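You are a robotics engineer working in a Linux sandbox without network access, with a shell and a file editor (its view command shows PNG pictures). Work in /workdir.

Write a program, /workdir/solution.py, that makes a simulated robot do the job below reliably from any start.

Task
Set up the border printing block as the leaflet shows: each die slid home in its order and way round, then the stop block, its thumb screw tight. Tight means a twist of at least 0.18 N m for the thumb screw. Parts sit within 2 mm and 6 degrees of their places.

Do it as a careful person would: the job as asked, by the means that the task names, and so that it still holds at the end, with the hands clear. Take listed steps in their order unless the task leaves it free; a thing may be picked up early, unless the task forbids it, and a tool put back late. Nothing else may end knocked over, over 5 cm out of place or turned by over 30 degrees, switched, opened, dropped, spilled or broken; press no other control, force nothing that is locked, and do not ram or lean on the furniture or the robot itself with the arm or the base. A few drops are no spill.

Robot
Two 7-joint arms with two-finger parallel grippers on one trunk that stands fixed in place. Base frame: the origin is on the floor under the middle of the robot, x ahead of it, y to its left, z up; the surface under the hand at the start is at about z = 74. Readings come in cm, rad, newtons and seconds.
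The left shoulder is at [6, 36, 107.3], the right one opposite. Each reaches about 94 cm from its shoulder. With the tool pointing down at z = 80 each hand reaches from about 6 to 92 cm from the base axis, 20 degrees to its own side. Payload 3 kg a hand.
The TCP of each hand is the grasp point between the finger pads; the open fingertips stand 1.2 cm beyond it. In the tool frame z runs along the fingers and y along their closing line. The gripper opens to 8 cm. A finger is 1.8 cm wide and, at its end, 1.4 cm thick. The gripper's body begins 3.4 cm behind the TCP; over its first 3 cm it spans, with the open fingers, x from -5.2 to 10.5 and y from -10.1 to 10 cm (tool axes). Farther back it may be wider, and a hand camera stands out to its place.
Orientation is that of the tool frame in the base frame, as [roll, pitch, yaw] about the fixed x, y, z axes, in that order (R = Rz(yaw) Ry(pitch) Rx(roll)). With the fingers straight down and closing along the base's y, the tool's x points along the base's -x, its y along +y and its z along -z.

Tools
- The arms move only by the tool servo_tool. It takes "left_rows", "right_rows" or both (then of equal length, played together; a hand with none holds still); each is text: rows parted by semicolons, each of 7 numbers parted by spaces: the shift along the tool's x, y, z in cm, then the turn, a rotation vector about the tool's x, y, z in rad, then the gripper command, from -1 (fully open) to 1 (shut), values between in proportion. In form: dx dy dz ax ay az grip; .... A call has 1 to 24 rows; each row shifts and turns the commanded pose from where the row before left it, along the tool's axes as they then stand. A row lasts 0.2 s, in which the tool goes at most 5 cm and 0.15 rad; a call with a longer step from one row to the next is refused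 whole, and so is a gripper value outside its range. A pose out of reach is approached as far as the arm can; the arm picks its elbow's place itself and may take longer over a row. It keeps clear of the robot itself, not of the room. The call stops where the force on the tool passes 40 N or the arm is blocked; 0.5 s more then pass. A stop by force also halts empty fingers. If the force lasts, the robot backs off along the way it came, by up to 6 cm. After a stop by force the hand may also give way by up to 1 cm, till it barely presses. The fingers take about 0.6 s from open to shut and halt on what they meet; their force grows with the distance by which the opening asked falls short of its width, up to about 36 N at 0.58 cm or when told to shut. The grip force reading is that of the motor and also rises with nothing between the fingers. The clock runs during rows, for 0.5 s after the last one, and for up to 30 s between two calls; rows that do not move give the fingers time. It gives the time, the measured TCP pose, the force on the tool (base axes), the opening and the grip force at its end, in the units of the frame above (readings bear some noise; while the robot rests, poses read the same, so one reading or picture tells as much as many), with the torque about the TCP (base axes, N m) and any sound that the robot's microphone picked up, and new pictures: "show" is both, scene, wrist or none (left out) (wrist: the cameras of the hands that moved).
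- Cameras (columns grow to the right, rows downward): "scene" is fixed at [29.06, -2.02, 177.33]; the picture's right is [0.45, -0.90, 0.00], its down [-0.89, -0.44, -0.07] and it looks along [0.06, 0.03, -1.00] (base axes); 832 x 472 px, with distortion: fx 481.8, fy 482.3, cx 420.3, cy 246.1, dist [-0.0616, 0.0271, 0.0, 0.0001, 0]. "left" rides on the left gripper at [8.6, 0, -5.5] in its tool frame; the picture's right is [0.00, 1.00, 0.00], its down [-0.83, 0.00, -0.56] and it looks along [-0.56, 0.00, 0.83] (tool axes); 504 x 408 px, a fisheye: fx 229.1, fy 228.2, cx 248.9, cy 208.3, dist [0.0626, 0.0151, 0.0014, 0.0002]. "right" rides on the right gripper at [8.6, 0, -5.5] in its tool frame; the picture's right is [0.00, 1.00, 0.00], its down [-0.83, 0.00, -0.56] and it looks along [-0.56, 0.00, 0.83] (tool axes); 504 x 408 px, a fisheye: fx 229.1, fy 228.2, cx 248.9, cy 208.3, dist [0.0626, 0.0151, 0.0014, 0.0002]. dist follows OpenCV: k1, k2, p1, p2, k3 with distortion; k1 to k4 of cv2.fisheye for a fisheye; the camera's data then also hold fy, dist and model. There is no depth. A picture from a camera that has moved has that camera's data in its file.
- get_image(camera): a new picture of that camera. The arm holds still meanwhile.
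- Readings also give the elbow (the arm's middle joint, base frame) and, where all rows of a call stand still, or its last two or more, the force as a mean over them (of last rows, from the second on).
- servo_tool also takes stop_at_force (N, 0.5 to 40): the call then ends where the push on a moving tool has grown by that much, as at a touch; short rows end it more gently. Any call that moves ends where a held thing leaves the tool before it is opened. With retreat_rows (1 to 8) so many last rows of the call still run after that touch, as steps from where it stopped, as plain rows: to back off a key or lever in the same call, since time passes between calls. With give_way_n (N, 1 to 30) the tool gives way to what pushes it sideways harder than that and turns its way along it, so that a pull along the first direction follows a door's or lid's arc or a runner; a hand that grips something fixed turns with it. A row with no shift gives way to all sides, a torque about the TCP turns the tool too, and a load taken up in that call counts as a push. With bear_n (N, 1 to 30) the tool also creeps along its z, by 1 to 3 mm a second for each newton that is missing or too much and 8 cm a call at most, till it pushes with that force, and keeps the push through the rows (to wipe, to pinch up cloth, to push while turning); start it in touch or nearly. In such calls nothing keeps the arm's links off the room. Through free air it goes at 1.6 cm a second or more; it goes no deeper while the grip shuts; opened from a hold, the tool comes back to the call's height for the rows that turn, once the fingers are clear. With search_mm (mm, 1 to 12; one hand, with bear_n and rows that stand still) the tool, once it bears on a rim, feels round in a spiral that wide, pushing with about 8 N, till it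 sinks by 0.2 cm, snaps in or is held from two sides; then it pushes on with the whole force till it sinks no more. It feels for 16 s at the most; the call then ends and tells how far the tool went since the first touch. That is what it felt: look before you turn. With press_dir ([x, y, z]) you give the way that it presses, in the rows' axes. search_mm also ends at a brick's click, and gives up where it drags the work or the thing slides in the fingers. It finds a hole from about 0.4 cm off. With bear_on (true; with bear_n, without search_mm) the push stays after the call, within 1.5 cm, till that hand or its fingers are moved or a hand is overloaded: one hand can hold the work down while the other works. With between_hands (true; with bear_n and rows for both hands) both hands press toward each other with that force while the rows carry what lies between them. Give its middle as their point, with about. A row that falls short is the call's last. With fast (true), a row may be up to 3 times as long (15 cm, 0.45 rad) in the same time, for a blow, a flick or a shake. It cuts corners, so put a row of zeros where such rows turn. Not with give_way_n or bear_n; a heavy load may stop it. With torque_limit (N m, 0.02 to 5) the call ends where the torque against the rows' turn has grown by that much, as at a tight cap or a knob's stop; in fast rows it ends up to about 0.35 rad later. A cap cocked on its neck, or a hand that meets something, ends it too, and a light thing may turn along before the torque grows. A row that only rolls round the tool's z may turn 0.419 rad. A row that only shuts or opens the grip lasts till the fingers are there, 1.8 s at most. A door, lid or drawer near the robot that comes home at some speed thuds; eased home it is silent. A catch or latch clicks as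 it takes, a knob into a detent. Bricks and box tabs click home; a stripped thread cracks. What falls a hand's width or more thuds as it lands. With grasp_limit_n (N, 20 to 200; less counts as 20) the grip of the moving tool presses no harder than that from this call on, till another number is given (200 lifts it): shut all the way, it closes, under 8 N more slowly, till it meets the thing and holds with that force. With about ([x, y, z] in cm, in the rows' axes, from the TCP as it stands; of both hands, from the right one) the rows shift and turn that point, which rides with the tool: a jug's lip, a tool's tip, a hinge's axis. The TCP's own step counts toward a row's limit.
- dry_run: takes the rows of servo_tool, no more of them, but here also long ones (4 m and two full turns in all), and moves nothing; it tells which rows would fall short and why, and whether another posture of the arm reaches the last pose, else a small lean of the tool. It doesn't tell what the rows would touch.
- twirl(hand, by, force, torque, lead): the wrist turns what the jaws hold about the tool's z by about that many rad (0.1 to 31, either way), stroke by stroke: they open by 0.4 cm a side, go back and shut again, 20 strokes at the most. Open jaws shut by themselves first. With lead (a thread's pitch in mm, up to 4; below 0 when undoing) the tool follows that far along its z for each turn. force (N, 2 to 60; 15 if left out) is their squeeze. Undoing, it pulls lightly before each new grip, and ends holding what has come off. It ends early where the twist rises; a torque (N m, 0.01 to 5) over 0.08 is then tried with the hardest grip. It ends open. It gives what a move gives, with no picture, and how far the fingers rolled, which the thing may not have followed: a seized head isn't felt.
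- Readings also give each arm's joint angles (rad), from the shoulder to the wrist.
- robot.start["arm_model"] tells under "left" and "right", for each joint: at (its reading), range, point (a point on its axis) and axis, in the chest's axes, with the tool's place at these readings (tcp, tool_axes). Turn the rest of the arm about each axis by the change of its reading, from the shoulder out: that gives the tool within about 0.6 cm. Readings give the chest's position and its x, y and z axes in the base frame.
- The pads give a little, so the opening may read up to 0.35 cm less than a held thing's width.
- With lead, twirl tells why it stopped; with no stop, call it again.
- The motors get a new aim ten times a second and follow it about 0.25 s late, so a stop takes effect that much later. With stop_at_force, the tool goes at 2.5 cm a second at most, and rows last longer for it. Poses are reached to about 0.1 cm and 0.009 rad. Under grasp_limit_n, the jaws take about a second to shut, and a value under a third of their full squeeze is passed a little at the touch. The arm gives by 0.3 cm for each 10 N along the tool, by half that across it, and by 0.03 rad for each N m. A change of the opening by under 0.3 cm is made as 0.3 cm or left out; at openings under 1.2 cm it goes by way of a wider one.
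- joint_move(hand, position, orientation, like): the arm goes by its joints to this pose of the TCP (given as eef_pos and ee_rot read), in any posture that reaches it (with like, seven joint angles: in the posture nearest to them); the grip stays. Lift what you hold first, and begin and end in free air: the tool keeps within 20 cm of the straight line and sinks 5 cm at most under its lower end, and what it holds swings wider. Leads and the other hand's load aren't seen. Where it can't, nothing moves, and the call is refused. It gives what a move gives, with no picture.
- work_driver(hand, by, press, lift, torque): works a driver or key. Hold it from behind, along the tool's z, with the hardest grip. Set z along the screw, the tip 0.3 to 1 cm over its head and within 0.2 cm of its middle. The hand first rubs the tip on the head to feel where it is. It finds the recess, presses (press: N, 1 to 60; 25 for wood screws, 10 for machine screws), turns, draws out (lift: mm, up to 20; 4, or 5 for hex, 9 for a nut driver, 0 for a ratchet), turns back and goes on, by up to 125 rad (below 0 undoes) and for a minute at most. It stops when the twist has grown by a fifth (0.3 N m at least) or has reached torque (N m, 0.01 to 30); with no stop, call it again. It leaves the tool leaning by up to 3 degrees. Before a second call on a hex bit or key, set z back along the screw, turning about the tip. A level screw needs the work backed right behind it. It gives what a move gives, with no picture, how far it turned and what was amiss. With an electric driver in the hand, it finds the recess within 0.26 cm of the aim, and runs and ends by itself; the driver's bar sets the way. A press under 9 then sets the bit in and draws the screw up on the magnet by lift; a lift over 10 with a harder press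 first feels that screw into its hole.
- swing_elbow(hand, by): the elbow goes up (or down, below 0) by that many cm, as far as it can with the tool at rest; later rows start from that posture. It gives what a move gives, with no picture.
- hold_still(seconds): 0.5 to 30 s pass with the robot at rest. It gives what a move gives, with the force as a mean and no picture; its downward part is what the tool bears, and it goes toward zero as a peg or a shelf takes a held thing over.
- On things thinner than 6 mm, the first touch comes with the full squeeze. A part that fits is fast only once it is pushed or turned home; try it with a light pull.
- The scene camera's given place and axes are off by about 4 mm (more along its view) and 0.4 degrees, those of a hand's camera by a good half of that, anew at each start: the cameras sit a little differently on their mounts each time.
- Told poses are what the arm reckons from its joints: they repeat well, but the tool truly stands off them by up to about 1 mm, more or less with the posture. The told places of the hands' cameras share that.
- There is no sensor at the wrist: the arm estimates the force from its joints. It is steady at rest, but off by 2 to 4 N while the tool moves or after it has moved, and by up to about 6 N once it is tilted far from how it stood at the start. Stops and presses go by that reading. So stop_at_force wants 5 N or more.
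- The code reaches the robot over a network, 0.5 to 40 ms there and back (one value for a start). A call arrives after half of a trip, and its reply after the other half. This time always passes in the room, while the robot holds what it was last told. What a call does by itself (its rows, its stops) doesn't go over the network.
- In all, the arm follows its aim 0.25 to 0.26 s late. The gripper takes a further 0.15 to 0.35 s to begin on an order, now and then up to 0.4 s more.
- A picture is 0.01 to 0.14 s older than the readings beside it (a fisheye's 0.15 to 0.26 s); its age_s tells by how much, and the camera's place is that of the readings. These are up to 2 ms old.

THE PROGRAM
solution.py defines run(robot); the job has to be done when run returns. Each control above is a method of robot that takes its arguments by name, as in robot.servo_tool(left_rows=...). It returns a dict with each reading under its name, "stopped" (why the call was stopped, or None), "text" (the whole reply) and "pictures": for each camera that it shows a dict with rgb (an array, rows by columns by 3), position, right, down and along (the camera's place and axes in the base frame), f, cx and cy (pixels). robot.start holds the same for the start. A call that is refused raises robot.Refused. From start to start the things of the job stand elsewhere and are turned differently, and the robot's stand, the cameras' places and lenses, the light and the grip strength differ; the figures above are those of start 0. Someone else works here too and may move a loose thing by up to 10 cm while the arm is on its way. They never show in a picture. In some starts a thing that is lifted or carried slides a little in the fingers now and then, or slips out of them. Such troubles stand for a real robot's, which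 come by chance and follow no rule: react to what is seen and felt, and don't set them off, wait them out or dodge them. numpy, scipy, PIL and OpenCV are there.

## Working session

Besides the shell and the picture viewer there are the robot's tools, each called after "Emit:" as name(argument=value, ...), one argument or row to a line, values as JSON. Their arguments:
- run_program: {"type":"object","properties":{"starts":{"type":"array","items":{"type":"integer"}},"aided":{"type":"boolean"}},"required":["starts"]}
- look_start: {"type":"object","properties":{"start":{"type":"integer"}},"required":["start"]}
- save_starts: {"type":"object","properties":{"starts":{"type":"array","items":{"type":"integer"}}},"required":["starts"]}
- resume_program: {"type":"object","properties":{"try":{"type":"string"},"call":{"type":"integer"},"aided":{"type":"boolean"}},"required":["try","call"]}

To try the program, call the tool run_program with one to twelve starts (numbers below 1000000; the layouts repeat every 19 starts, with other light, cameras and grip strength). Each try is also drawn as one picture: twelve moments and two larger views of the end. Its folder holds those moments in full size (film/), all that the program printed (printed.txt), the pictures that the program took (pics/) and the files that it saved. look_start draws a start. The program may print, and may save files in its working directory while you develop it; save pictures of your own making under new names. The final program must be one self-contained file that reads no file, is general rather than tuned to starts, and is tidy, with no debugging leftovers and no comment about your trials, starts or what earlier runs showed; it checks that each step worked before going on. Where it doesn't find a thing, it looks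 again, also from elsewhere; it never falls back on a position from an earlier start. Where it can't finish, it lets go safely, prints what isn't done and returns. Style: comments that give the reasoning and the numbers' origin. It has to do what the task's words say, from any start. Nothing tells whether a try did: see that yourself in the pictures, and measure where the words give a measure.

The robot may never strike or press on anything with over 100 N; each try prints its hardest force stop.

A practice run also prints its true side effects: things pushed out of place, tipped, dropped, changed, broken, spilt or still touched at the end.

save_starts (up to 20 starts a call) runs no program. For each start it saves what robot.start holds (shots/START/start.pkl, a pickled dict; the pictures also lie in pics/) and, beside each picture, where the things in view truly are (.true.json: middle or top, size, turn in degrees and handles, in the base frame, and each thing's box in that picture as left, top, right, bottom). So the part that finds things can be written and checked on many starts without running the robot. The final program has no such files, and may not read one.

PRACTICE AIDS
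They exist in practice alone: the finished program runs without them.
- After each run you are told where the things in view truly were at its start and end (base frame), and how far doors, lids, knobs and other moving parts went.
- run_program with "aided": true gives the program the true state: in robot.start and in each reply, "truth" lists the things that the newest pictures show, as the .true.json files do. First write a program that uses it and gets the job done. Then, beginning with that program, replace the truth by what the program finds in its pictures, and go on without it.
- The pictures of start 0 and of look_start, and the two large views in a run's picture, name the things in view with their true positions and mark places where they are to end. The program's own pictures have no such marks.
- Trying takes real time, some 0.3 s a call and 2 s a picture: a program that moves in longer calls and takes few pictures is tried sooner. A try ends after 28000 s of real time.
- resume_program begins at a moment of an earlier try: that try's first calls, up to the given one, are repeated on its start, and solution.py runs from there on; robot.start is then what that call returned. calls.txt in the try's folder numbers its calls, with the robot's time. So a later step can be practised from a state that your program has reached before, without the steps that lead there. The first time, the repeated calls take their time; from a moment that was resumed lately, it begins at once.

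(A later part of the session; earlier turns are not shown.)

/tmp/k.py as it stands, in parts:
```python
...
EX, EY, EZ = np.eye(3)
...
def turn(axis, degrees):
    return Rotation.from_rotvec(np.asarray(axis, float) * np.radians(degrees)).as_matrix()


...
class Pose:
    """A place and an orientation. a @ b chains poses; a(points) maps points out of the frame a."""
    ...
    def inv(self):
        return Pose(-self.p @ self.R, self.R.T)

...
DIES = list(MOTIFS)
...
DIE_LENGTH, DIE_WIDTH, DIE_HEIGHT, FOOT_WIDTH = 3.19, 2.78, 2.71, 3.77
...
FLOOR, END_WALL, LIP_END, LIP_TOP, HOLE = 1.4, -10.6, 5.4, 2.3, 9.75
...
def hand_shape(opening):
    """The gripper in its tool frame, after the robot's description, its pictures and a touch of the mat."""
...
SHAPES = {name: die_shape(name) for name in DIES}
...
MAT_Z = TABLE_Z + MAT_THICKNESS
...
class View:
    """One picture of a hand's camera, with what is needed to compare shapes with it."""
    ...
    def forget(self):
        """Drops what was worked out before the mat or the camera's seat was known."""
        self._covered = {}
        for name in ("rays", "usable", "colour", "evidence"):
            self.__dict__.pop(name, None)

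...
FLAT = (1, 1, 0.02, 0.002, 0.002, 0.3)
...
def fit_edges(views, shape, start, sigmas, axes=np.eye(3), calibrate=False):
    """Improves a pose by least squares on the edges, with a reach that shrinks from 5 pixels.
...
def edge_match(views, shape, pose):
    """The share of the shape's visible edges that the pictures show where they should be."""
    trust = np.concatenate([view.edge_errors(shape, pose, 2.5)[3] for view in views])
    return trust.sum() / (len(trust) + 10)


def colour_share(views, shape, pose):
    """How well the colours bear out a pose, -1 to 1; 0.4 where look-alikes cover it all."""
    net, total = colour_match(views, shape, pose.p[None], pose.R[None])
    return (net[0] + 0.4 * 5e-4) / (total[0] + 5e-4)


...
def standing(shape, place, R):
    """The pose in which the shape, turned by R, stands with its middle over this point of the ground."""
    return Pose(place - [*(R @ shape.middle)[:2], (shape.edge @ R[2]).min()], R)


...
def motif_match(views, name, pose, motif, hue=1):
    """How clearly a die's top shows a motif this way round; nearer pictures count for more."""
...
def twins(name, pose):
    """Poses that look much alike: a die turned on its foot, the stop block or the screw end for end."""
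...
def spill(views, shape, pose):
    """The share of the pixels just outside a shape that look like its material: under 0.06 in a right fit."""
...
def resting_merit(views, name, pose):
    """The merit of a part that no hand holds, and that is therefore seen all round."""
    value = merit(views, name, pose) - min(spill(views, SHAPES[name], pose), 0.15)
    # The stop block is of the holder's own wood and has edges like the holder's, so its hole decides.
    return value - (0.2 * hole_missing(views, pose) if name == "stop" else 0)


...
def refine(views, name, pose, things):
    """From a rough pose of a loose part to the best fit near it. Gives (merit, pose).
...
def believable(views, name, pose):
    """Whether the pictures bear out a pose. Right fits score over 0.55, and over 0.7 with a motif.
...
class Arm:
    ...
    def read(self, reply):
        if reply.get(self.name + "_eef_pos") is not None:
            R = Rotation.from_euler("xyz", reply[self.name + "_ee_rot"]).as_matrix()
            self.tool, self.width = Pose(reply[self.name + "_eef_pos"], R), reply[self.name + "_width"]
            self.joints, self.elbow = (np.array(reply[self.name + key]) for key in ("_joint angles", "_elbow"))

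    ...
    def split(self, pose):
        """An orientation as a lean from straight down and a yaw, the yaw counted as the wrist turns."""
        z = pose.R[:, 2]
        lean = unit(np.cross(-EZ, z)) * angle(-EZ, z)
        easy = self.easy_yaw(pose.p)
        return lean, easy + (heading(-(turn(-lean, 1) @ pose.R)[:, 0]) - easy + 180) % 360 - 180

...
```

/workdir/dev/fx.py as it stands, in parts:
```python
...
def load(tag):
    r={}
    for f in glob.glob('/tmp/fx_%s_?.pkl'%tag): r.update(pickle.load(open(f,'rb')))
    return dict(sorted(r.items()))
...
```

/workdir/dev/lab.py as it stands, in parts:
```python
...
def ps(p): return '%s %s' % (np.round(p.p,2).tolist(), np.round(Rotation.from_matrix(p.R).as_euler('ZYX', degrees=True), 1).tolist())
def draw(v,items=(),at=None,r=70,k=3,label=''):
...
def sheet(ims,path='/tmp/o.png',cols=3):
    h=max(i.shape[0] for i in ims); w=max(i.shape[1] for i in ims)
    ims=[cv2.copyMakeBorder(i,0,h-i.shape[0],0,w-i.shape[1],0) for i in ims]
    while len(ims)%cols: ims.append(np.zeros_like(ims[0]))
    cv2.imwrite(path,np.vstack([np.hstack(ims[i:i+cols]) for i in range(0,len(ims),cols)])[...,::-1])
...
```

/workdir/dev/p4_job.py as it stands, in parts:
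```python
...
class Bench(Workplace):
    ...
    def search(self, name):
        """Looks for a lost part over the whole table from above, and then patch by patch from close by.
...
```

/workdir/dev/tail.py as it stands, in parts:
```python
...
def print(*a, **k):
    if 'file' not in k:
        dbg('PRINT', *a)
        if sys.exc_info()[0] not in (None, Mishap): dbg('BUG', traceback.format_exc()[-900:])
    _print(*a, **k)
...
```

View /workdir/runs/050_start117/film.png

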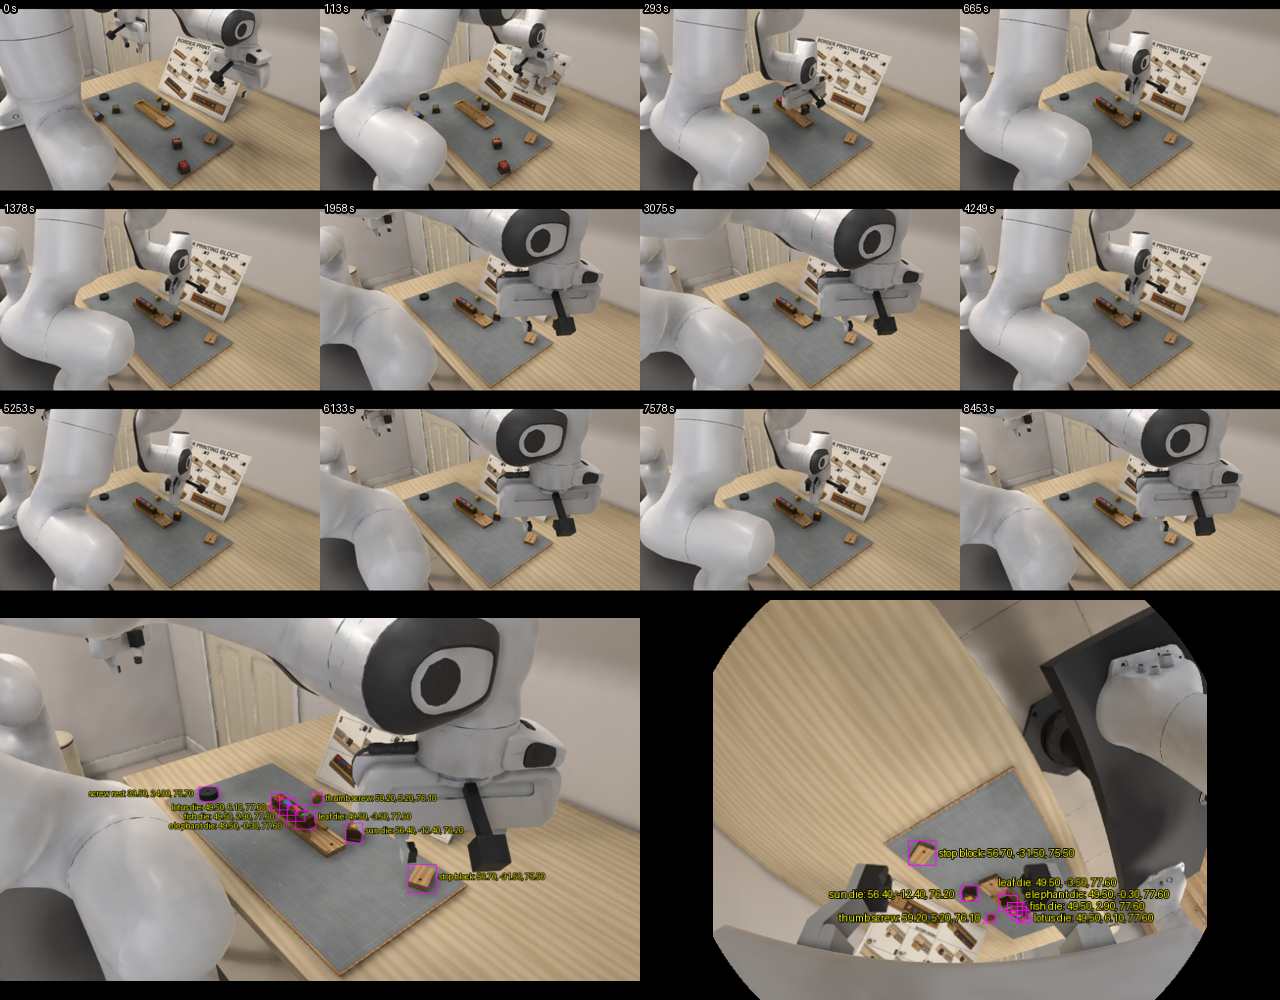

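View /workdir/runs/050_start120/film.png

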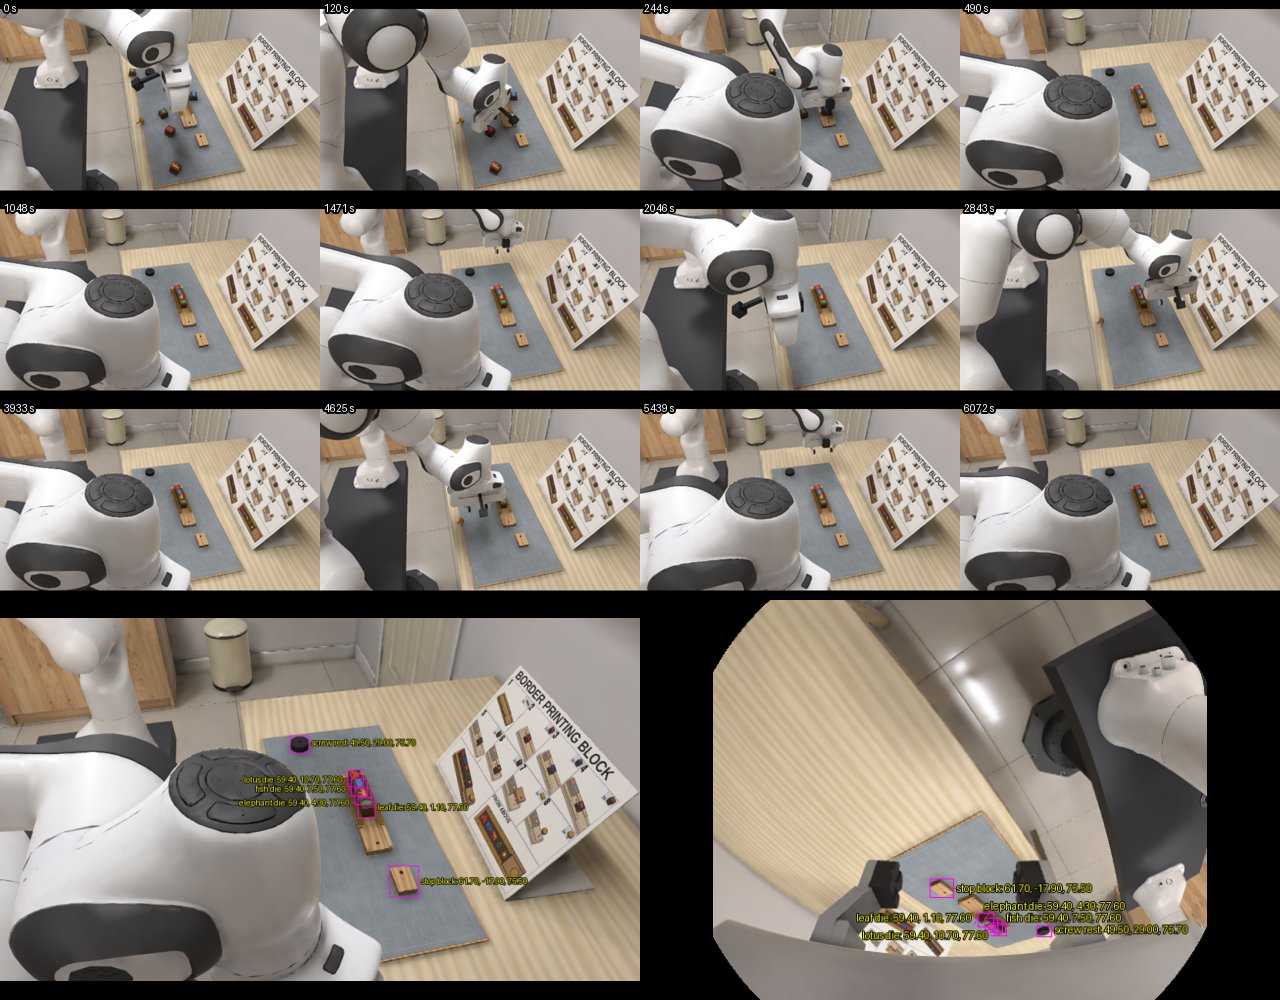

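```bash
cd /workdir && ls dev | tr '\n' ' '; echo; awk '$1>=205 && $1<=300' runs/050_start117/calls.txt | awk '{printf "%s:%s:%s ", $1,$2,$4}'; echo; echo; awk '$1>=215 && $1<=275' runs/050_start120/calls.txt | awk '{printf "%s:%s:%s ", $1,$2,$4}'; cat runs/050_start117/pics/099_right.json; cat dev/tail.py
```

```text
b0.pkl b1.pkl base.py big.pkl build.sh chaos.py col.pkl col.py data.py ed.py end_033.png end_049.png endmont.py ex1.py ex2.py ex3.py ex4.py final_028.py final_033.py final_049.py fit0.py fx.py geo.py lab.py light.py m102.png meas1.py meas2.py mont.py motif.py motif2.py off.py p0_head.py p1_shapes.py p2_vision.py p3_motion.py p4_job.py parts.pkl sum.sh t1.py t10.py t11.py t12.py t13.py t14.py t15.py t16.py t17.py t18.py t19.py t2.py t20.py t21.py t3.py t4.py t5.py t6.py t7.py t8.py t9.py tail.py tops.pkl v1.py v2.py 
205:371.0:servo_tool 206:371.9:servo_tool 207:373.8:servo_tool 208:374.9:servo_tool 209:375.0:get_image 210:377.6:servo_tool 211:379.5:servo_tool 212:382.8:servo_tool 213:382.9:get_image 214:385.8:servo_tool 215:387.7:servo_tool 216:391.6:servo_tool 217:393.4:servo_tool 218:396.7:servo_tool 219:396.7:dry_run 220:396.8:dry_run 221:398.7:servo_tool 222:398.7:get_image 223:400.3:dry_run 224:400.3:dry_run 225:400.4:dry_run 226:402.9:servo_tool 227:402.9:get_image 228:403.8:dry_run 229:403.8:dry_run 230:406.9:servo_tool 231:406.9:get_image 232:412.9:dry_run 233:412.9:dry_run 234:412.9:dry_run 235:415.8:servo_tool 236:415.9:get_image 237:416.9:dry_run 238:416.9:dry_run 239:420.0:servo_tool 240:420.0:get_image 241:445.9:servo_tool 242:445.9:dry_run 243:450.4:servo_tool 244:451.8:joint_move 245:455.9:servo_tool 246:456.0:get_image 247:456.0:get_image 248:458.9:servo_tool 249:458.9:get_image 250:459.0:get_image 251:461.9:servo_tool 252:461.9:get_image 253:462.0:get_image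 254:464.7:servo_tool 255:464.8:get_image 256:464.8:get_image 257:468.7:servo_tool 258:498.8:dry_run 259:498.8:dry_run 260:498.8:dry_run 261:503.3:servo_tool 262:503.4:get_image 263:504.4:dry_run 264:504.4:dry_run 265:507.6:servo_tool 266:507.6:get_image 267:530.6:servo_tool 268:530.6:dry_run 269:535.2:servo_tool 270:539.3:servo_tool 271:539.3:get_image 272:539.4:get_image 273:542.1:servo_tool 274:542.1:get_image 275:542.2:get_image 276:545.1:servo_tool 277:545.1:get_image 278:545.2:get_image 279:547.9:servo_tool 280:548.0:get_image 281:548.0:get_image 282:551.9:servo_tool 283:582.0:dry_run 284:582.0:dry_run 285:586.0:servo_tool 286:586.0:get_image 287:586.1:dry_run 288:587.3:swing_elbow 289:587.3:dry_run 290:590.1:servo_tool 291:590.1:get_image 292:610.6:dry_run 293:611.9:swing_elbow 294:611.9:dry_run 295:614.9:servo_tool 296:614.9:get_image 297:614.9:dry_run 298:619.9:servo_tool 299:621.4:joint_move 300:621.4:dry_run 

215:390.0:servo_tool 216:390.0:get_image 217:392.8:servo_tool 218:396.4:servo_tool 219:396.4:get_image 220:399.5:servo_tool 221:401.6:servo_tool 222:403.2:servo_tool 223:406.3:servo_tool 224:406.3:dry_run 225:406.3:dry_run 226:408.2:servo_tool 227:408.2:get_image 228:409.3:dry_run 229:414.6:servo_tool 230:414.6:dry_run 231:414.7:dry_run 232:414.7:dry_run 233:418.0:servo_tool 234:418.0:get_image 235:418.8:dry_run 236:418.8:dry_run 237:421.9:servo_tool 238:421.9:get_image 239:423.1:dry_run 240:425.1:servo_tool 241:429.0:servo_tool 242:430.6:servo_tool 243:433.3:servo_tool 244:434.4:servo_tool 245:434.4:dry_run 246:434.5:dry_run 247:434.5:dry_run 248:437.6:servo_tool 249:437.6:get_image 250:438.5:dry_run 251:441.8:servo_tool 252:445.9:servo_tool 253:445.9:get_image 254:445.9:get_image 255:448.9:servo_tool 256:448.9:get_image 257:448.9:get_image 258:452.6:servo_tool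 259:452.6:get_image 260:452.6:get_image 261:456.1:servo_tool 262:456.1:get_image 263:456.1:get_image 264:460.1:servo_tool 265:490.1:dry_run 266:490.1:dry_run 267:494.2:servo_tool 268:494.2:get_image 269:494.2:dry_run 270:494.3:dry_run 271:497.0:servo_tool 272:497.0:get_image 273:524.6:dry_run 274:524.6:dry_run 275:527.5:servo_tool {"position": [49.58, -9.42, 84.4], "right": [-1.0, -0.0029, -0.0042], "down": [-0.0049, 0.827, 0.5622], "along": [0.0018, 0.5622, -0.827], "f": 229.1, "cx": 248.9, "cy": 208.3, "fy": 228.2, "dist": [0.0626, 0.0151, 0.0014, 0.0002], "model": "fisheye", "age_s": 0.218}

# ---- development hooks ----
import pickle, sys, traceback, time
_lastq = {}; _LOG = []; _T = {}; _clock = [0]; _out = open('dev.txt', 'w'); _ncall = [0]
_NM = {'stop block':'stop','thumb screw':'screw','die holder':'holder','screw rest':'rest','grey project board':'mat','printing block leaflet':'leaflet'}
def dbg(*a):
    print('[%d %.0f]' % (_ncall[0], _clock[0]), *a, file=_out, flush=True)
def _f(v, n=2): return np.round(v, n).tolist()
def _ps(p): return '%s %s' % (_f(p.p), _f(Rotation.from_matrix(p.R).as_euler('ZYX', degrees=True), 1))
class _R:
    def __init__(s, r): s.r = r; s.start = r.start; s.Refused = r.Refused
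    def __getattr__(s, n):
        f = getattr(s.r, n)
        def g(**k):
            o = f(**k); _ncall[0] += 1
            if o.get('clock') is not None: _clock[0] = o['clock']
            for h in ('left', 'right'):
                q = o.get(h + '_joint angles')
                if q and (max(abs(q[0]), abs(q[2])) > 1.7 or n == 'joint_move' and k['hand'] == h) and n != 'get_image' and _ncall[0] - _lastq.get(h, -99) > 8: dbg('JOINTS', n, h, q); _lastq[h] = _ncall[0]
            if 'leant' in o.get('text', ''): dbg('LEANT', [l for l in o['text'].split('\n') if 'leant' in l])
            for h in ('left', 'right'):
                if o.get(h + '_elbow') and n != 'get_image' and o[h + '_elbow'][2] < 118 and abs(o[h + '_joint angles'][2]) > 0.8 and _ncall[0] - _lastq.get('e', -99) > 6: dbg('ELBOW', h, o[h + '_elbow'], o[h + '_eef_pos']); _lastq['e'] = _ncall[0]
            if n == 'swing_elbow': dbg('swing', k['hand'], o[k['hand'] + '_elbow'], o.get('stopped'))
            if n == 'joint_move': dbg('joint_move', k['hand'], _f(k['like']))
            for t in o.get('truth', []) or []: _T[_NM.get(t['name'], t['name'].split()[0])] = t
            if o.get('stopped'): dbg('STOPPED', n, o['stopped'][:90], [v for k, v in o.items() if 'ft_force' in k or 'width' in k])
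            if 'sound' in o.get('text', '') or 'heard' in o.get('text', ''): dbg('SOUND', [l for l in o['text'].split('\n') if 'sound' in l or 'heard' in l])
            if n == 'dry_run' and 'fall short' in str([k for k, v in o.items() if v]): dbg('dry', o['text'][:160])
            if n == 'twirl': _lastq['tw'] = _ncall[0], k['hand']
            if n == 'servo_tool' and 0 < _ncall[0] - _lastq.get('tw', (-99,))[0] < 8 and _lastq['tw'][1] + '_rows' in k:
                h = _lastq['tw'][1]; dbg('TORQUE', o[h + '_torque'], 'w', o[h + '_width'], 'yaw', o[h + '_ee_rot'][2], 'rows', k[h + '_rows'].count(';') + 1)
            if n == 'twirl': dbg(n, o.get('fingers rolled'), o[k['hand'] + '_eef_pos'])
            return o
        return g
def _wrap(cls, name, after=None):
    f = getattr(cls, name)
    def g(self, *a, **k):
        t = time.process_time(); r = f(self, *a, **k)
        dbg(name, after(self, r, *a, **k) if after else '', '(%.1fs)' % (time.process_time() - t))
        return r
    setattr(cls, name, g)
def _err(s, n):
    if n not in s.things: return n + ' unknown'
    p = s.things[n]; o = '%s %s' % (n, _ps(p))
    if n in _T:
        c = p(SHAPES[n].middle * (n != 'screw')); o += ' ERR %s yaw %s tilt %s' % (_f(c - _T[n]['centre']), _T[n]['yaw'], _T[n]['tilt'])
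    return o
_look = Workplace.look
def look(self, arm):
    v = _look(self, arm)
    _LOG.append(dict(call=_ncall[0], hand=arm.name, rgb=cv2.imencode('.png', np.uint8(v.rgb), [16, 1])[1], told=(v.told.p, v.told.R), focal=v.focal, centre=v.centre, lens=v.lens,
                     tools=[(a.tool.p, a.tool.R, a.width) for a in self.arms], mounts={k: m.copy() for k, m in self.mounts.items()},
                     things={n: (p.p, p.R) for n, p in self.things.items()}, truth=dict(_T), holds=arm.holds, by=sys._getframe(1).f_code.co_name + '<' + sys._getframe(2).f_code.co_name))
    v.index = len(_LOG) - 1
    return v
Workplace.look = look
_wrap(Bench, 'calibrate', lambda s, r, arm: _f(s.mounts[arm.name], 3))
_wrap(Bench, 'track_holder', lambda s, r, views, *a, **k: 'v%d ' % views[0].index + _err(s, 'holder') + ' c %.2f e %.2f' % (colour_share(views, SHAPES['holder'], r), edge_match(views, SHAPES['holder'], r)))
_wrap(Bench, 'spot', lambda s, r, n, views, *a: 'v%d ' % views[0].index + _err(s, n) + (' %.2f' % merit(views, n, s.things[n]) if r else ''))
_wrap(Bench, 'track', lambda s, r, n, views, *a: 'v%d %s ' % (views[-1].index, r) + _err(s, n) + (' %.2f' % merit(views[-1:], n, s.things[n]) if n in s.things else ''))
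_wrap(Handler, 'plan', lambda s, r, n, *a: r and '%s %s direct %s cost %.1f open %.1f tool %s' % (n, r.arm.name, r.later is not None, r.cost, r.opening, _ps(r.part @ r.grasp.tool)))
_wrap(Handler, 'grip', lambda s, r, arm, n, g: '%s %.2f at %s' % (n, arm.width, _f(arm.tool.p)))
_wrap(Handler, 'check_grasp', lambda s, r, arm, *a: 'v%d %s m %.2f e %.2f ' % (r[-1].index, _ps(arm.grasp), merit(r, arm.holds, s.things[arm.holds]), edge_match(r, SHAPES[arm.holds], s.things[arm.holds])) + arm.holds + ' ERR' + _err(s, arm.holds).partition('ERR')[2])
_wrap(Job, 'check_all', lambda s, r: ' '.join('%s %s %.1f' % (n, _f(s.misfit(n)[0]), s.misfit(n)[1]) for n in s.places if n in s.things))
_wrap(Handler, 'put_down'); _wrap(Handler, 'shove', lambda s, r, n: _err(s, n)); _wrap(Bench, 'search'); _wrap(Job, 'recover'); _wrap(Job, 'hand_over'); _wrap(Job, 'hold_holder'); _wrap(Job, 'insert_screw', lambda s, r, a: _err(s, 'screw'))
_wrap(Job, 'inspect', lambda s, r, n, *a: n in s.things and '%s %s %.1f' % (n, _f(s.misfit(n)[0]), s.misfit(n)[1]))
_print = print
def print(*a, **k):
    if 'file' not in k:
        dbg('PRINT', *a)
        if sys.exc_info()[0] not in (None, Mishap): dbg('BUG', traceback.format_exc()[-900:])
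    _print(*a, **k)
_run = run
def run(robot):
    try:
        _run(_R(robot))
    except Exception:
        print(traceback.format_exc()[-900:])
    finally:
        pickle.dump(_LOG, open('views.pkl', 'wb')); print('clock', _clock[0], 'calls', _ncall[0], 'views', len(_LOG))
```

```bash
cd /workdir && cat > dev/m2.py <<'E'
import sys,glob,json,cv2,numpy as np
run,out=sys.argv[1],sys.argv[2]; ims=[]
for n in sys.argv[3:]:
    f=[g for g in glob.glob(f'runs/{run}/pics/{int(n):03d}_*.png')][0]
    im=cv2.imread(f); j=json.load(open(f[:-3]+'json'))
    cv2.putText(im,f.split('/')[-1][:-4]+' '+str(j['position']),(4,14),0,0.45,(0,255,255),1); ims.append(im)
while len(ims)%3: ims.append(ims[0]*0)
cv2.imwrite(out,np.vstack([np.hstack(ims[i:i+3]) for i in range(0,len(ims),3)]))
E
python3 dev/m2.py 050_start117 dev/m117.png 222 227 231 236 240 262 266 286 291; python3 dev/m2.py 050_start120 dev/m120.png 227 234 238 249 253 256; cat dev/off.py dev/lab.py | head -120
```

```text
import time,sys
exec(open('p0_head.py').read()+open('p1_shapes.py').read()+open('p2_vision.py').read())
from data import *; from mont import mont
NM={'stop block':'stop','thumb screw':'screw','die holder':'holder','screw rest':'rest','grey project board':'mat','printing block leaflet':'leaflet'}
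def tr(T): return {NM.get(n,n.split()[0]):t for n,t in T.items()}
def mkview(l,mounts,mat=None):
    h=l[1]; r=l[3]
    return View(l[2],h,Pose(r[h+'_eef_pos'],Rotation.from_euler('xyz',r[h+'_ee_rot']).as_matrix()),r[h+'_width'],mounts,mat)
def draw(v,items,sc=1):
    im=cv2.resize(np.ascontiguousarray(v.rgb[...,::-1]).astype(np.uint8),None,fx=sc,fy=sc,interpolation=cv2.INTER_CUBIC)
    for sh,po in items:
        for u in v.pixels(v.camera.inv()(v.edges(sh,po)[0])): cv2.circle(im,(int((u[0]*sc+(sc-1)/2)*16),int((u[1]*sc+(sc-1)/2)*16)),11,(0,255,0),-1,cv2.LINE_AA,4)
    return im
PAL=np.array([[0,0,255],[255,100,0],[0,128,255],[0,200,0],[0,255,255],[30,40,90],[120,170,220],[255,0,255],[60,60,60],[255,255,255],[130,130,130],[170,220,200]],np.uint8)
def labels(v): return PAL[v.evidence.argmax(0)]*v.usable[...,None]
"""Offline helpers: rebuild logged views, draw overlays."""
import os; os.environ['OMP_NUM_THREADS']='1'
import pickle, glob
exec(''.join(open('/workdir/dev/%s.py' % n).read() for n in ('p0_head','p1_shapes','p2_vision','p3_motion','p4_job')))
_C={}
def log(run):
    if run not in _C:
        d=run if os.path.isdir(run) else '/workdir/runs/'+run
        _C[run]=pickle.load(open(d+'/views.pkl','rb'))
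    return _C[run]
def V(run,i,things=None,mounts=None):
    e=log(run)[i]
    rgb=cv2.imdecode(e['rgb'],1)
    p,R=e['told']
    pic=dict(rgb=rgb,position=p,right=R[:,0],down=R[:,1],along=R[:,2],f=e['focal'][0],fy=e['focal'][1],cx=e['centre'][0],cy=e['centre'][1],dist=e['lens'][:-1][::-1])
    th=things if things is not None else {n:Pose(*a) for n,a in e['things'].items()}
    v=View(pic,e['hand'],[(hand_shape(round(float(w),1)),Pose(p,R)) for p,R,w in e['tools']],mounts if mounts is not None else dict(log(run)[-1]['mounts']),th)
    v.e=e
    return v
NM={'stop block':'stop','thumb screw':'screw','die holder':'holder','screw rest':'rest','grey project board':'mat','printing block leaflet':'leaflet'}
def ps(p): return '%s %s' % (np.round(p.p,2).tolist(), np.round(Rotation.from_matrix(p.R).as_euler('ZYX', degrees=True), 1).tolist())
def draw(v,items=(),at=None,r=70,k=3,label=''):
    im=cv2.resize(np.uint8(v.rgb),None,fx=k,fy=k,interpolation=cv2.INTER_CUBIC)
    cols=[(0,255,0),(255,0,255),(0,255,255),(255,255,0),(255,0,0)]
    for j,(n,pose) in enumerate(items):
        pts,_=v.edges(SHAPES[n],pose)
        for u in (v.pixels(v.camera.inv()(pts))+0.5)*k-0.5:
            cv2.circle(im,tuple(int(round(c)) for c in u),1,cols[j%5],-1)
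    if at is not None:
        u=v.pixels(v.camera.inv()(np.array([at],float)))[0]
        im=cv2.getRectSubPix(im,(2*r*k,2*r*k),(float(u[0]*k),float(u[1]*k)))
    cv2.putText(im,label,(4,16),0,0.5,(255,255,255),1)
    return im
def sheet(ims,path='/tmp/o.png',cols=3):
    h=max(i.shape[0] for i in ims); w=max(i.shape[1] for i in ims)
    ims=[cv2.copyMakeBorder(i,0,h-i.shape[0],0,w-i.shape[1],0) for i in ims]
    while len(ims)%cols: ims.append(np.zeros_like(ims[0]))
    cv2.imwrite(path,np.vstack([np.hstack(ims[i:i+cols]) for i in range(0,len(ims),cols)])[...,::-1])
class FakeRobot:
    Refused=RuntimeError
    def __init__(s,e):
        s.start={}
        for h,(p,R,w) in zip(('left','right'),e['tools']):
            s.start.update({h+'_eef_pos':p,h+'_ee_rot':Rotation.from_matrix(R).as_euler('xyz'),h+'_width':w,h+'_joint angles':[0]*7,h+'_elbow':[0,0,0]})
    def dry_run(s,**k): return {}
def job(run,i):
    v=V(run,i); j=Job(FakeRobot(v.e)); j.things=v.things; j.mounts=v.mounts
    for slot,name in enumerate(DIES): j.places[name]=Pose((END_WALL+(slot+0.5)*DIE_LENGTH,0,FLOOR))
    j.places["stop"] = Pose((STOP_PLACE, 0, FLOOR + STOP_HEIGHT / 2)); j.places["screw"] = Pose((HOLE, 0, SCREW_SEAT))
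    j.park=lambda arm:None
    return j,v
def err(v,name,p): return np.round(p(SHAPES[name].middle*(name!='screw'))-v.e['truth'][name]['centre'],2).tolist(), round(angle(p.R[:,2],EZ)), v.e['truth'][name]['tilt']Traceback (most recent call last):
  File "/workdir/dev/m2.py", line 4, in <module>
    f=[g for g in glob.glob(f'runs/{run}/pics/{int(n):03d}_*.png')][0]
      ~~~~~~~~~~~~~~~~~~~~~~~~~~~~~~~~~~~~~~~~~~~~~~~~~~~~~~~~~~~~~^^^
IndexError: list index out of range
Traceback (most recent call last):
  File "/workdir/dev/m2.py", line 4, in <module>
    f=[g for g in glob.glob(f'runs/{run}/pics/{int(n):03d}_*.png')][0]
      ~~~~~~~~~~~~~~~~~~~~~~~~~~~~~~~~~~~~~~~~~~~~~~~~~~~~~~~~~~~~~^^^
IndexError: list index out of range
```

View /workdir/dev/m117.png

```text
The path /workdir/dev/m117.png does not exist. Please provide a valid path.
```

View /workdir/dev/m120.png

```text
The path /workdir/dev/m120.png does not exist. Please provide a valid path.
```

```bash
cd /workdir && ls runs/050_start117/pics | grep png | sort -n | sed -n 50,90p | tr '\n' ' '; echo; ls runs/050_start120/pics | grep png | sort -n | sed -n 52,80p | tr '\n' ' '
```

```text
222_right.png 228_right.png 231_right.png 233_right.png 241_right.png 245_right.png 255_right.png 260_right.png 264_right.png 270_right.png 274_right.png 281_left.png 282_right.png 284_left.png 285_right.png 287_left.png 288_right.png 290_left.png 291_right.png 298_right.png 302_right.png 308_left.png 309_right.png 311_left.png 312_right.png 314_left.png 315_right.png 317_left.png 318_right.png 324_left.png 329_left.png 335_left.png 342_right.png 347_right.png 351_right.png 357_left.png 358_right.png 360_left.png 361_right.png 363_left.png 364_right.png 
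235_right.png 237_right.png 245_right.png 248_right.png 251_right.png 260_right.png 267_left.png 271_left.png 283_left.png 288_left.png 289_right.png 291_left.png 292_right.png 294_left.png 295_right.png 297_left.png 298_right.png 304_left.png 308_left.png 313_left.png 317_left.png 324_right.png 328_right.png 333_right.png 337_right.png 341_right.png 345_right.png 349_right.png 353_right.png 
```

```bash
cd /workdir && python3 dev/m2.py 050_start117 dev/m117.png 255 260 264 270 274 298 302 324 329; python3 dev/m2.py 050_start120 dev/m120.png 260 267 271 283 288 291
```

```text
(no output)
```

View /workdir/dev/m117.png

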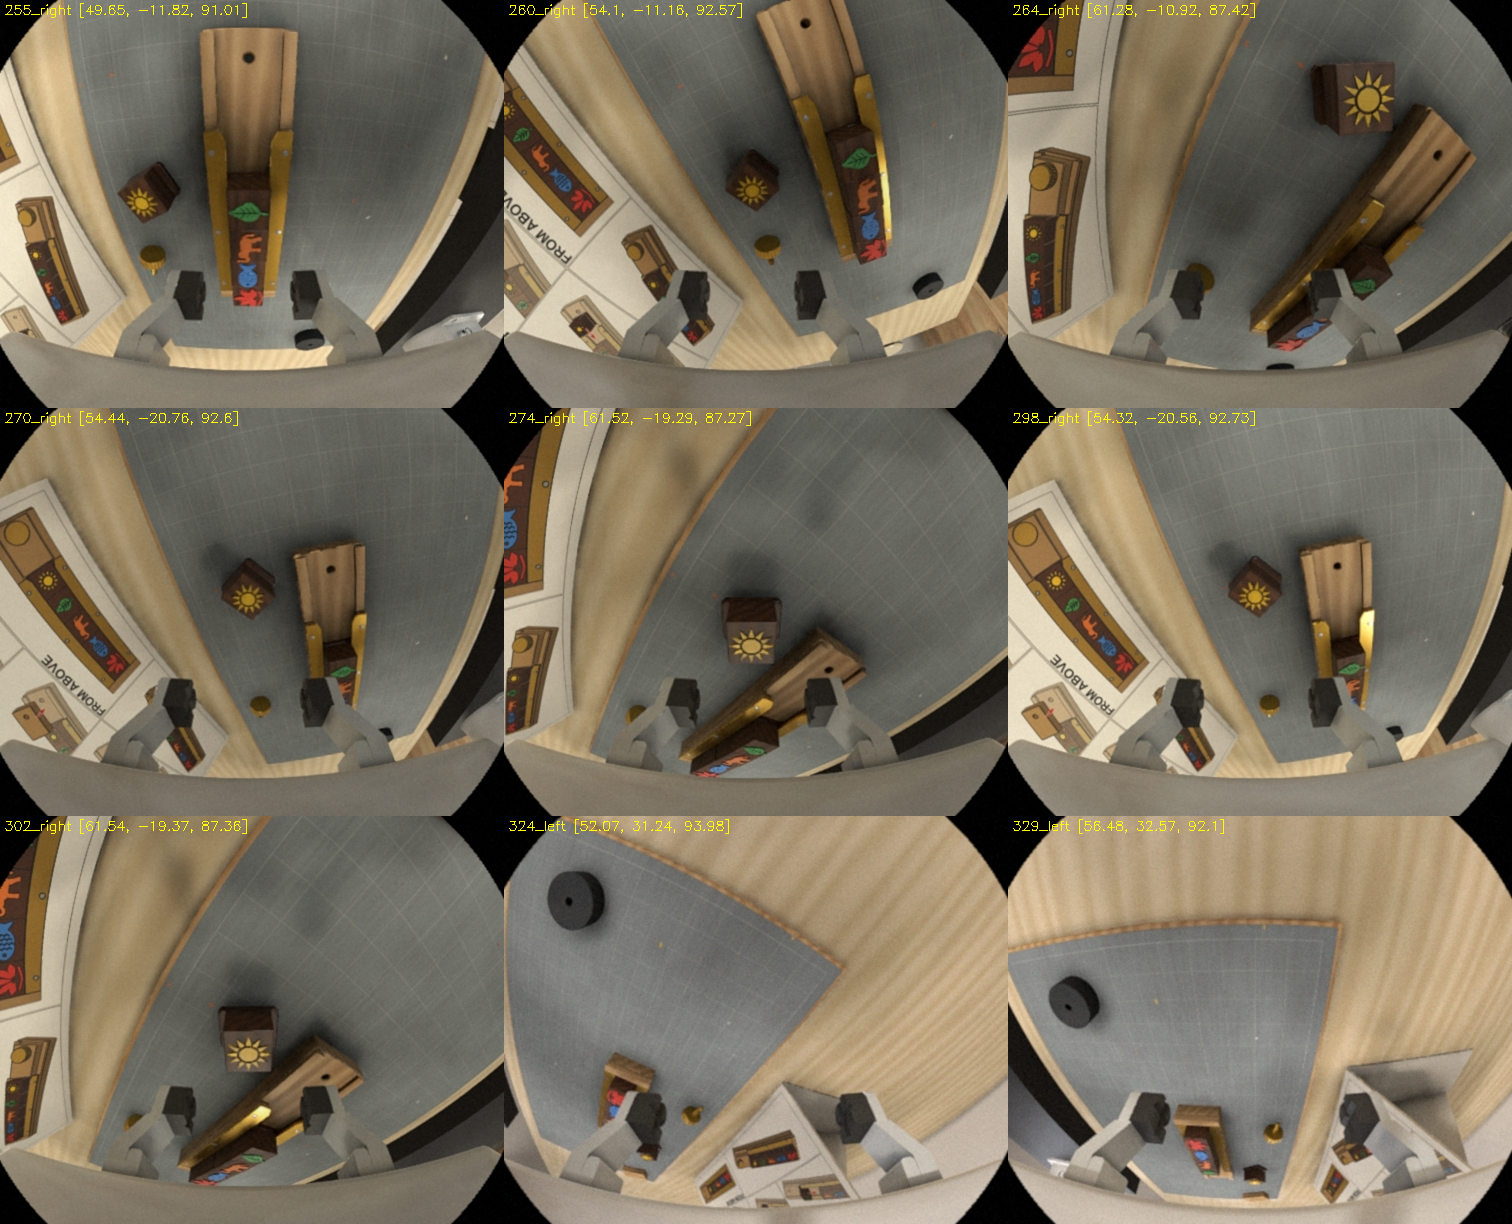

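View /workdir/dev/m120.png

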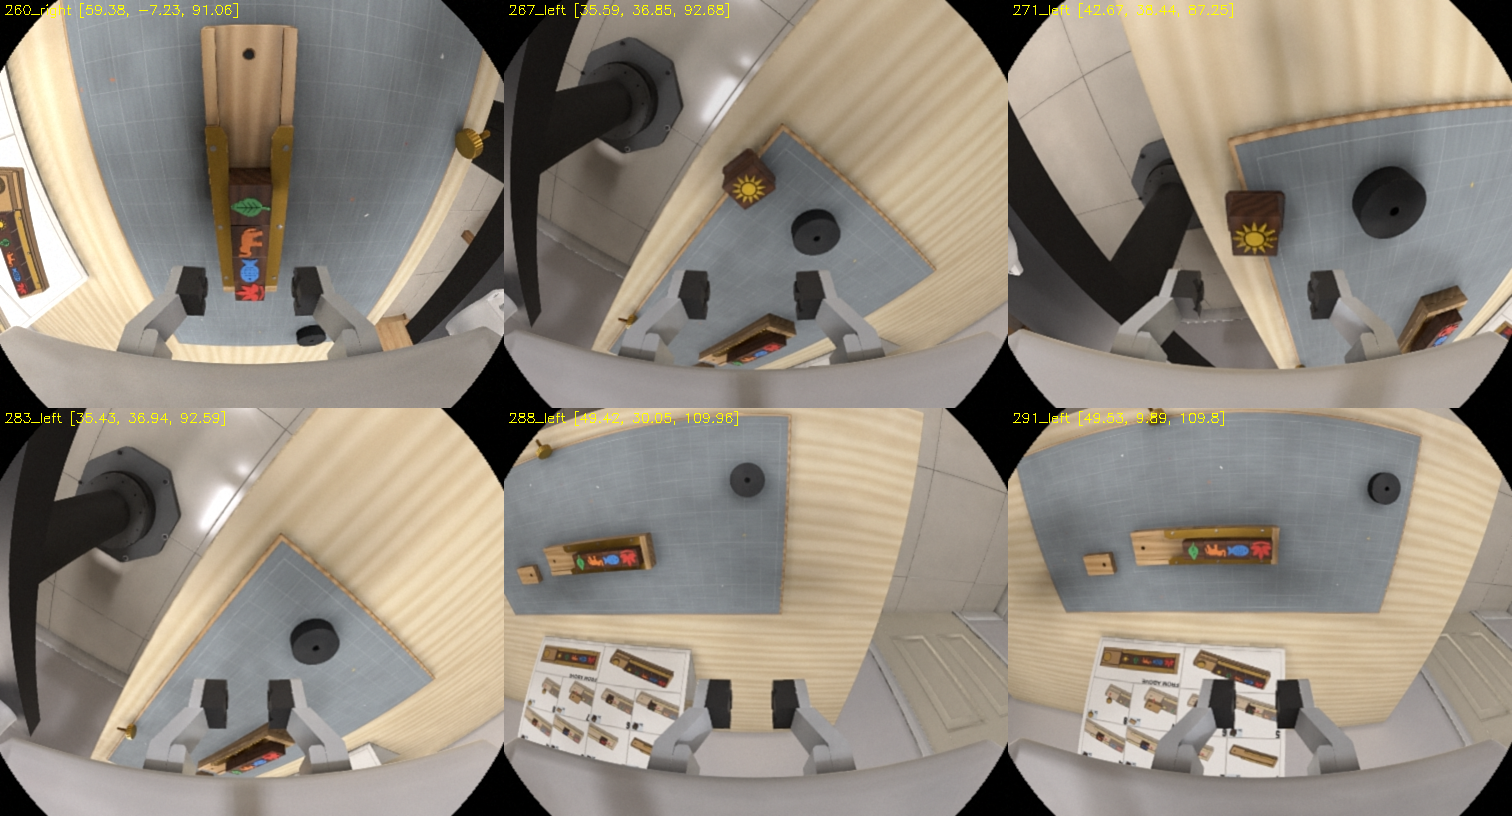

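```bash
cd /workdir/dev && cat > raw.py <<'E'
"""Views from a final build's pics (no log): tool pose from the camera's."""
exec(open('/workdir/dev/lab.py').read())
import json
CAM=Pose((8.6,0,-5.5),np.array([[0,1,0],[-0.829,0,-0.559],[-0.559,0,0.829]]).T)
def RV(run,n,things,mounts,width=8):
    f=glob.glob(f'/workdir/runs/{run}/pics/{n:03d}_*.png')[0]; hand=f.split('_')[-1][:-4]
    pic=json.load(open(f[:-3]+'json')); pic['rgb']=cv2.imread(f)[...,::-1]
    v=View(pic,hand,[],mounts,things); tool=v.told@CAM.inv()
    v.grippers=[(hand_shape(width),tool)]; v.tool=tool
    return v
def up(name,x,y,yaw,z=MAT_Z): return standing(SHAPES[name],np.array([x,y,z]),turn(EZ,yaw))
E
cat > t22.py <<'E'
exec(open('/workdir/dev/raw.py').read())
run='050_start117'
m={'left':np.zeros(6),'right':np.zeros(6)}
T=dict(mat=Pose((46.5,-4,MAT_Z),turn(EZ,-90)),holder=Pose((49.5,-2.9,MAT_Z),turn(EZ,-90)))
for i,n in enumerate(DIES[:4]): T[n]=T['holder']@Pose((END_WALL+(i+.5)*DIE_LENGTH,0,FLOOR))
vs={n:RV(run,n,T,m,5.2) for n in (255,260,264,270,274,298,302)}
T['holder']=fit_edges([vs[n] for n in (255,260,264,270,274)],SHAPES['holder'],T['holder'],FLAT,calibrate=True); print(ps(T['holder']),m)
for v in vs.values(): v.forget()
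ims=[]
for ns in ([264],[270],[274],[270,274],[302],[298,302]):
    views=[vs[n] for n in ns]
    s,p=refine(views,'sun',up('sun',56.4,-12.4,126),T)
    L=views[-1:]
    print(ns,round(s,2),ps(p),'rest %.2f col %.2f edge %.2f spill %.2f'%(resting_merit(L,'sun',p),colour_share(L,SHAPES['sun'],p),edge_match(L,SHAPES['sun'],p),spill(L,SHAPES['sun'],p)),
      [(round(motif_match(L,'sun',p,'sun',h),2),round(max(motif_match(L,'sun',t,o,h) for o in DIES[:4] for t in twins('sun',p)),2)) for h in (1,.3)],believable(L,'sun',p))
    ims.append(draw(L[0],[('sun',p)],p(SHAPES['sun'].middle),60,3,str(ns)))
sheet(ims)
E
time python3 t22.py
```

```text
[49.56, -2.96, 74.8] [-89.7, 0.0, 0.1] {'left': array([0., 0., 0., 0., 0., 0.]), 'right': array([ 0.02871968, -0.14213724, -0.18016155, -0.0046494 ,  0.00158411,
        0.00434296])}
[264] 0.79 [56.51, -12.45, 74.79] [-53.7, 0.0, 0.0] rest 0.79 col 0.39 edge 0.23 spill 0.05 [(np.float64(0.76), np.float64(0.35)), (np.float64(0.56), np.float64(0.24))] True
[270] 1.01 [56.52, -12.47, 74.8] [126.0, 0.0, -0.0] rest 1.01 col 0.68 edge 0.24 spill 0.00 [(np.float64(0.72), np.float64(0.35)), (np.float64(0.53), np.float64(0.24))] True
[274] 0.52 [56.54, -12.41, 74.79] [125.7, -0.0, 0.0] rest 0.52 col -0.08 edge 0.25 spill 0.03 [(np.float64(0.68), np.float64(0.41)), (np.float64(0.54), np.float64(0.3))] False
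[270, 274] 0.71 [56.53, -12.43, 74.79] [125.9, -0.0, 0.0] rest 0.52 col -0.07 edge 0.25 spill 0.03 [(np.float64(0.68), np.float64(0.41)), (np.float64(0.53), np.float64(0.3))] False
[302] 0.47 [56.53, -12.37, 74.79] [125.6, 0.0, -0.0] rest 0.47 col -0.16 edge 0.30 spill 0.07 [(np.float64(0.66), np.float64(0.38)), (np.float64(0.52), np.float64(0.3))] False
[298, 302] 0.69 [56.54, -12.41, 74.79] [125.7, 0.0, -0.0] rest 0.47 col -0.14 edge 0.29 spill 0.07 [(np.float64(0.66), np.float64(0.38)), (np.float64(0.5), np.float64(0.3))] False
real	0m5.006s
user	0m4.638s
sys	0m0.306s
```

View /tmp/o.png

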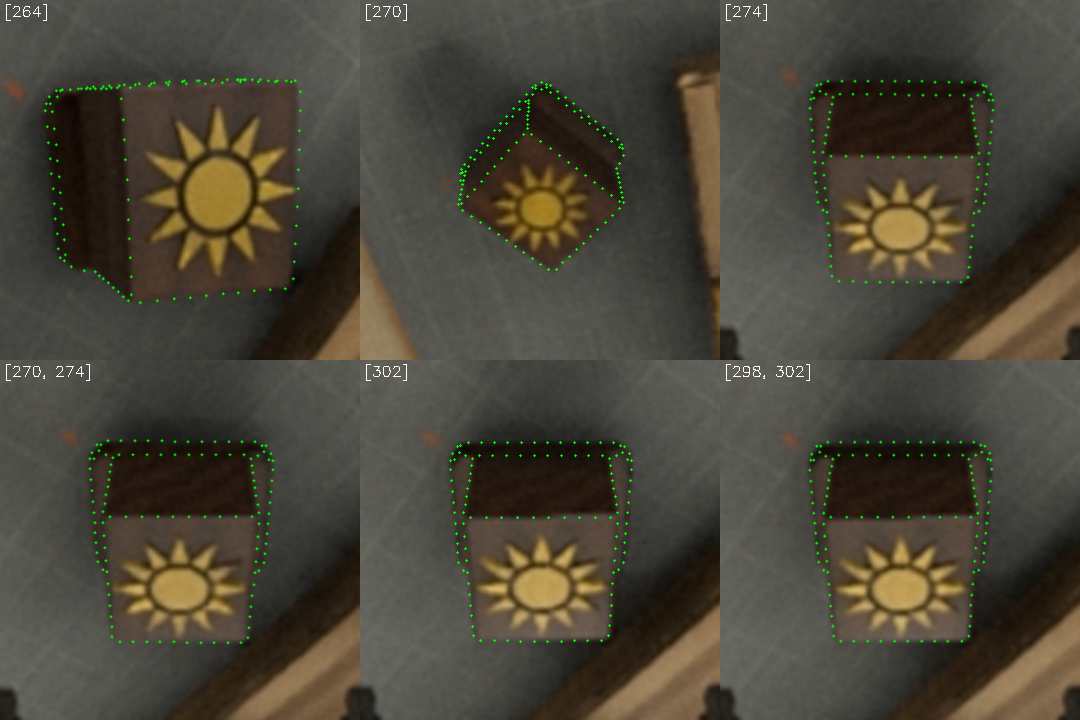

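```bash
cd /workdir && ls -d runs/*/dev.txt | sed 's/runs\///; s/_start.*//' | uniq -c | tr '\n' ' '; echo; cat > dev/t23.py <<'E'
import re,glob,collections,numpy as np
G=collections.defaultdict(list)
for f in sorted(glob.glob('/workdir/runs/*/dev.txt')):
    run=f.split('/')[-2]
    if int(run[:3])<24: continue
    L=open(f).read().split('\n'); prev=''
    for l in L:
        m=re.search(r'\] check_grasp v(\d+) .* m (-?[\d.]+) e ([\d.]+) (\w+) ',l)
        if m: G['grasp '+(m[4] if m[4] in('stop','screw','sun') else 'die')].append((float(m[2]),run,m[1]))
        m=re.search(r'\] track v(\d+) True (\w+) .* (-?[\d.]+) \(',l)
        if m: G[('tighten ' if 'hold_holder' in prev else 'track ')+(m[2] if m[2] in('stop','screw','sun') else 'die')].append((float(m[3]),run,m[1]))
        m=re.search(r'\] track_holder v(\d+) .* c (-?[\d.]+) e (-?[\d.]+) \(',l)
        if m: G['holder'].append((round(.6*float(m[2])+float(m[3]),2),run,m[1]))
        if 'track_holder' not in l: prev=l
for k,v in sorted(G.items()):
    v.sort(); a=np.array([x[0] for x in v]); print(k,len(v),np.percentile(a,[0,.5,2,10,50]).round(2),v[:3])
E
python3 dev/t23.py; grep -h -B3 "slipped out" runs/0[23]*/dev.txt runs/040*/dev.txt | grep -E "STOPPED" | sed -E 's/.*stopped in row ([0-9]+).*/\1/' | sort -n | uniq -c | tr '\n' ' '
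```

```text
      2 008       2 009       2 010       6 011       6 014       6 017       8 020       4 024       6 025       8 026       6 027       1 029       8 030       4 031      12 040       8 048 
grasp die 1576 [0.57 0.8  0.85 0.93 1.08] [(0.57, '024_start52', '51'), (0.58, '026_start71', '61'), (0.66, '026_start69', '32')]
grasp screw 243 [0.44 0.45 0.49 0.63 0.85] [(0.44, '040_start291', '81'), (0.45, '040_start265', '78'), (0.47, '048_start219', '108')]
grasp stop 250 [0.45 0.46 0.48 0.56 0.79] [(0.45, '040_start265', '68'), (0.46, '026_start70', '71'), (0.47, '026_start70', '72')]
grasp sun 290 [0.5  0.56 0.65 0.84 1.04] [(0.5, '026_start71', '76'), (0.55, '026_start71', '77'), (0.57, '026_start62', '86')]
holder 3112 [0.52 0.62 0.68 0.73 0.83] [(0.52, '026_start62', '52'), (0.53, '040_start291', '27'), (0.54, '040_start291', '65')]
tighten screw 55 [0.73 0.74 0.75 0.78 0.85] [(0.73, '040_start265', '81'), (0.75, '024_start58', '88'), (0.76, '026_start70', '96')]
track die 837 [0.59 0.74 0.89 1.1  1.21] [(0.59, '026_start67', '58'), (0.68, '026_start66', '31'), (0.72, '026_start67', '57')]
track screw 358 [0.52 0.56 0.68 0.75 0.83] [(0.52, '030_start89', '161'), (0.53, '030_start89', '241'), (0.57, '030_start89', '322')]
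track stop 249 [0.52 0.53 0.55 0.62 0.82] [(0.52, '024_start59', '82'), (0.53, '026_start70', '73'), (0.53, '048_start308', '68')]
track sun 235 [0.64 0.7  0.73 0.96 1.1 ] [(0.64, '048_start314', '57'), (0.7, '025_start62', '77'), (0.71, '025_start62', '60')]
      1 4       2 5       4 6       5 7       7 8       1 9       3 10       3 11       2 12       3 13       4 14       2 15       3 17       1 18       1 20       1 21       1 24 
```

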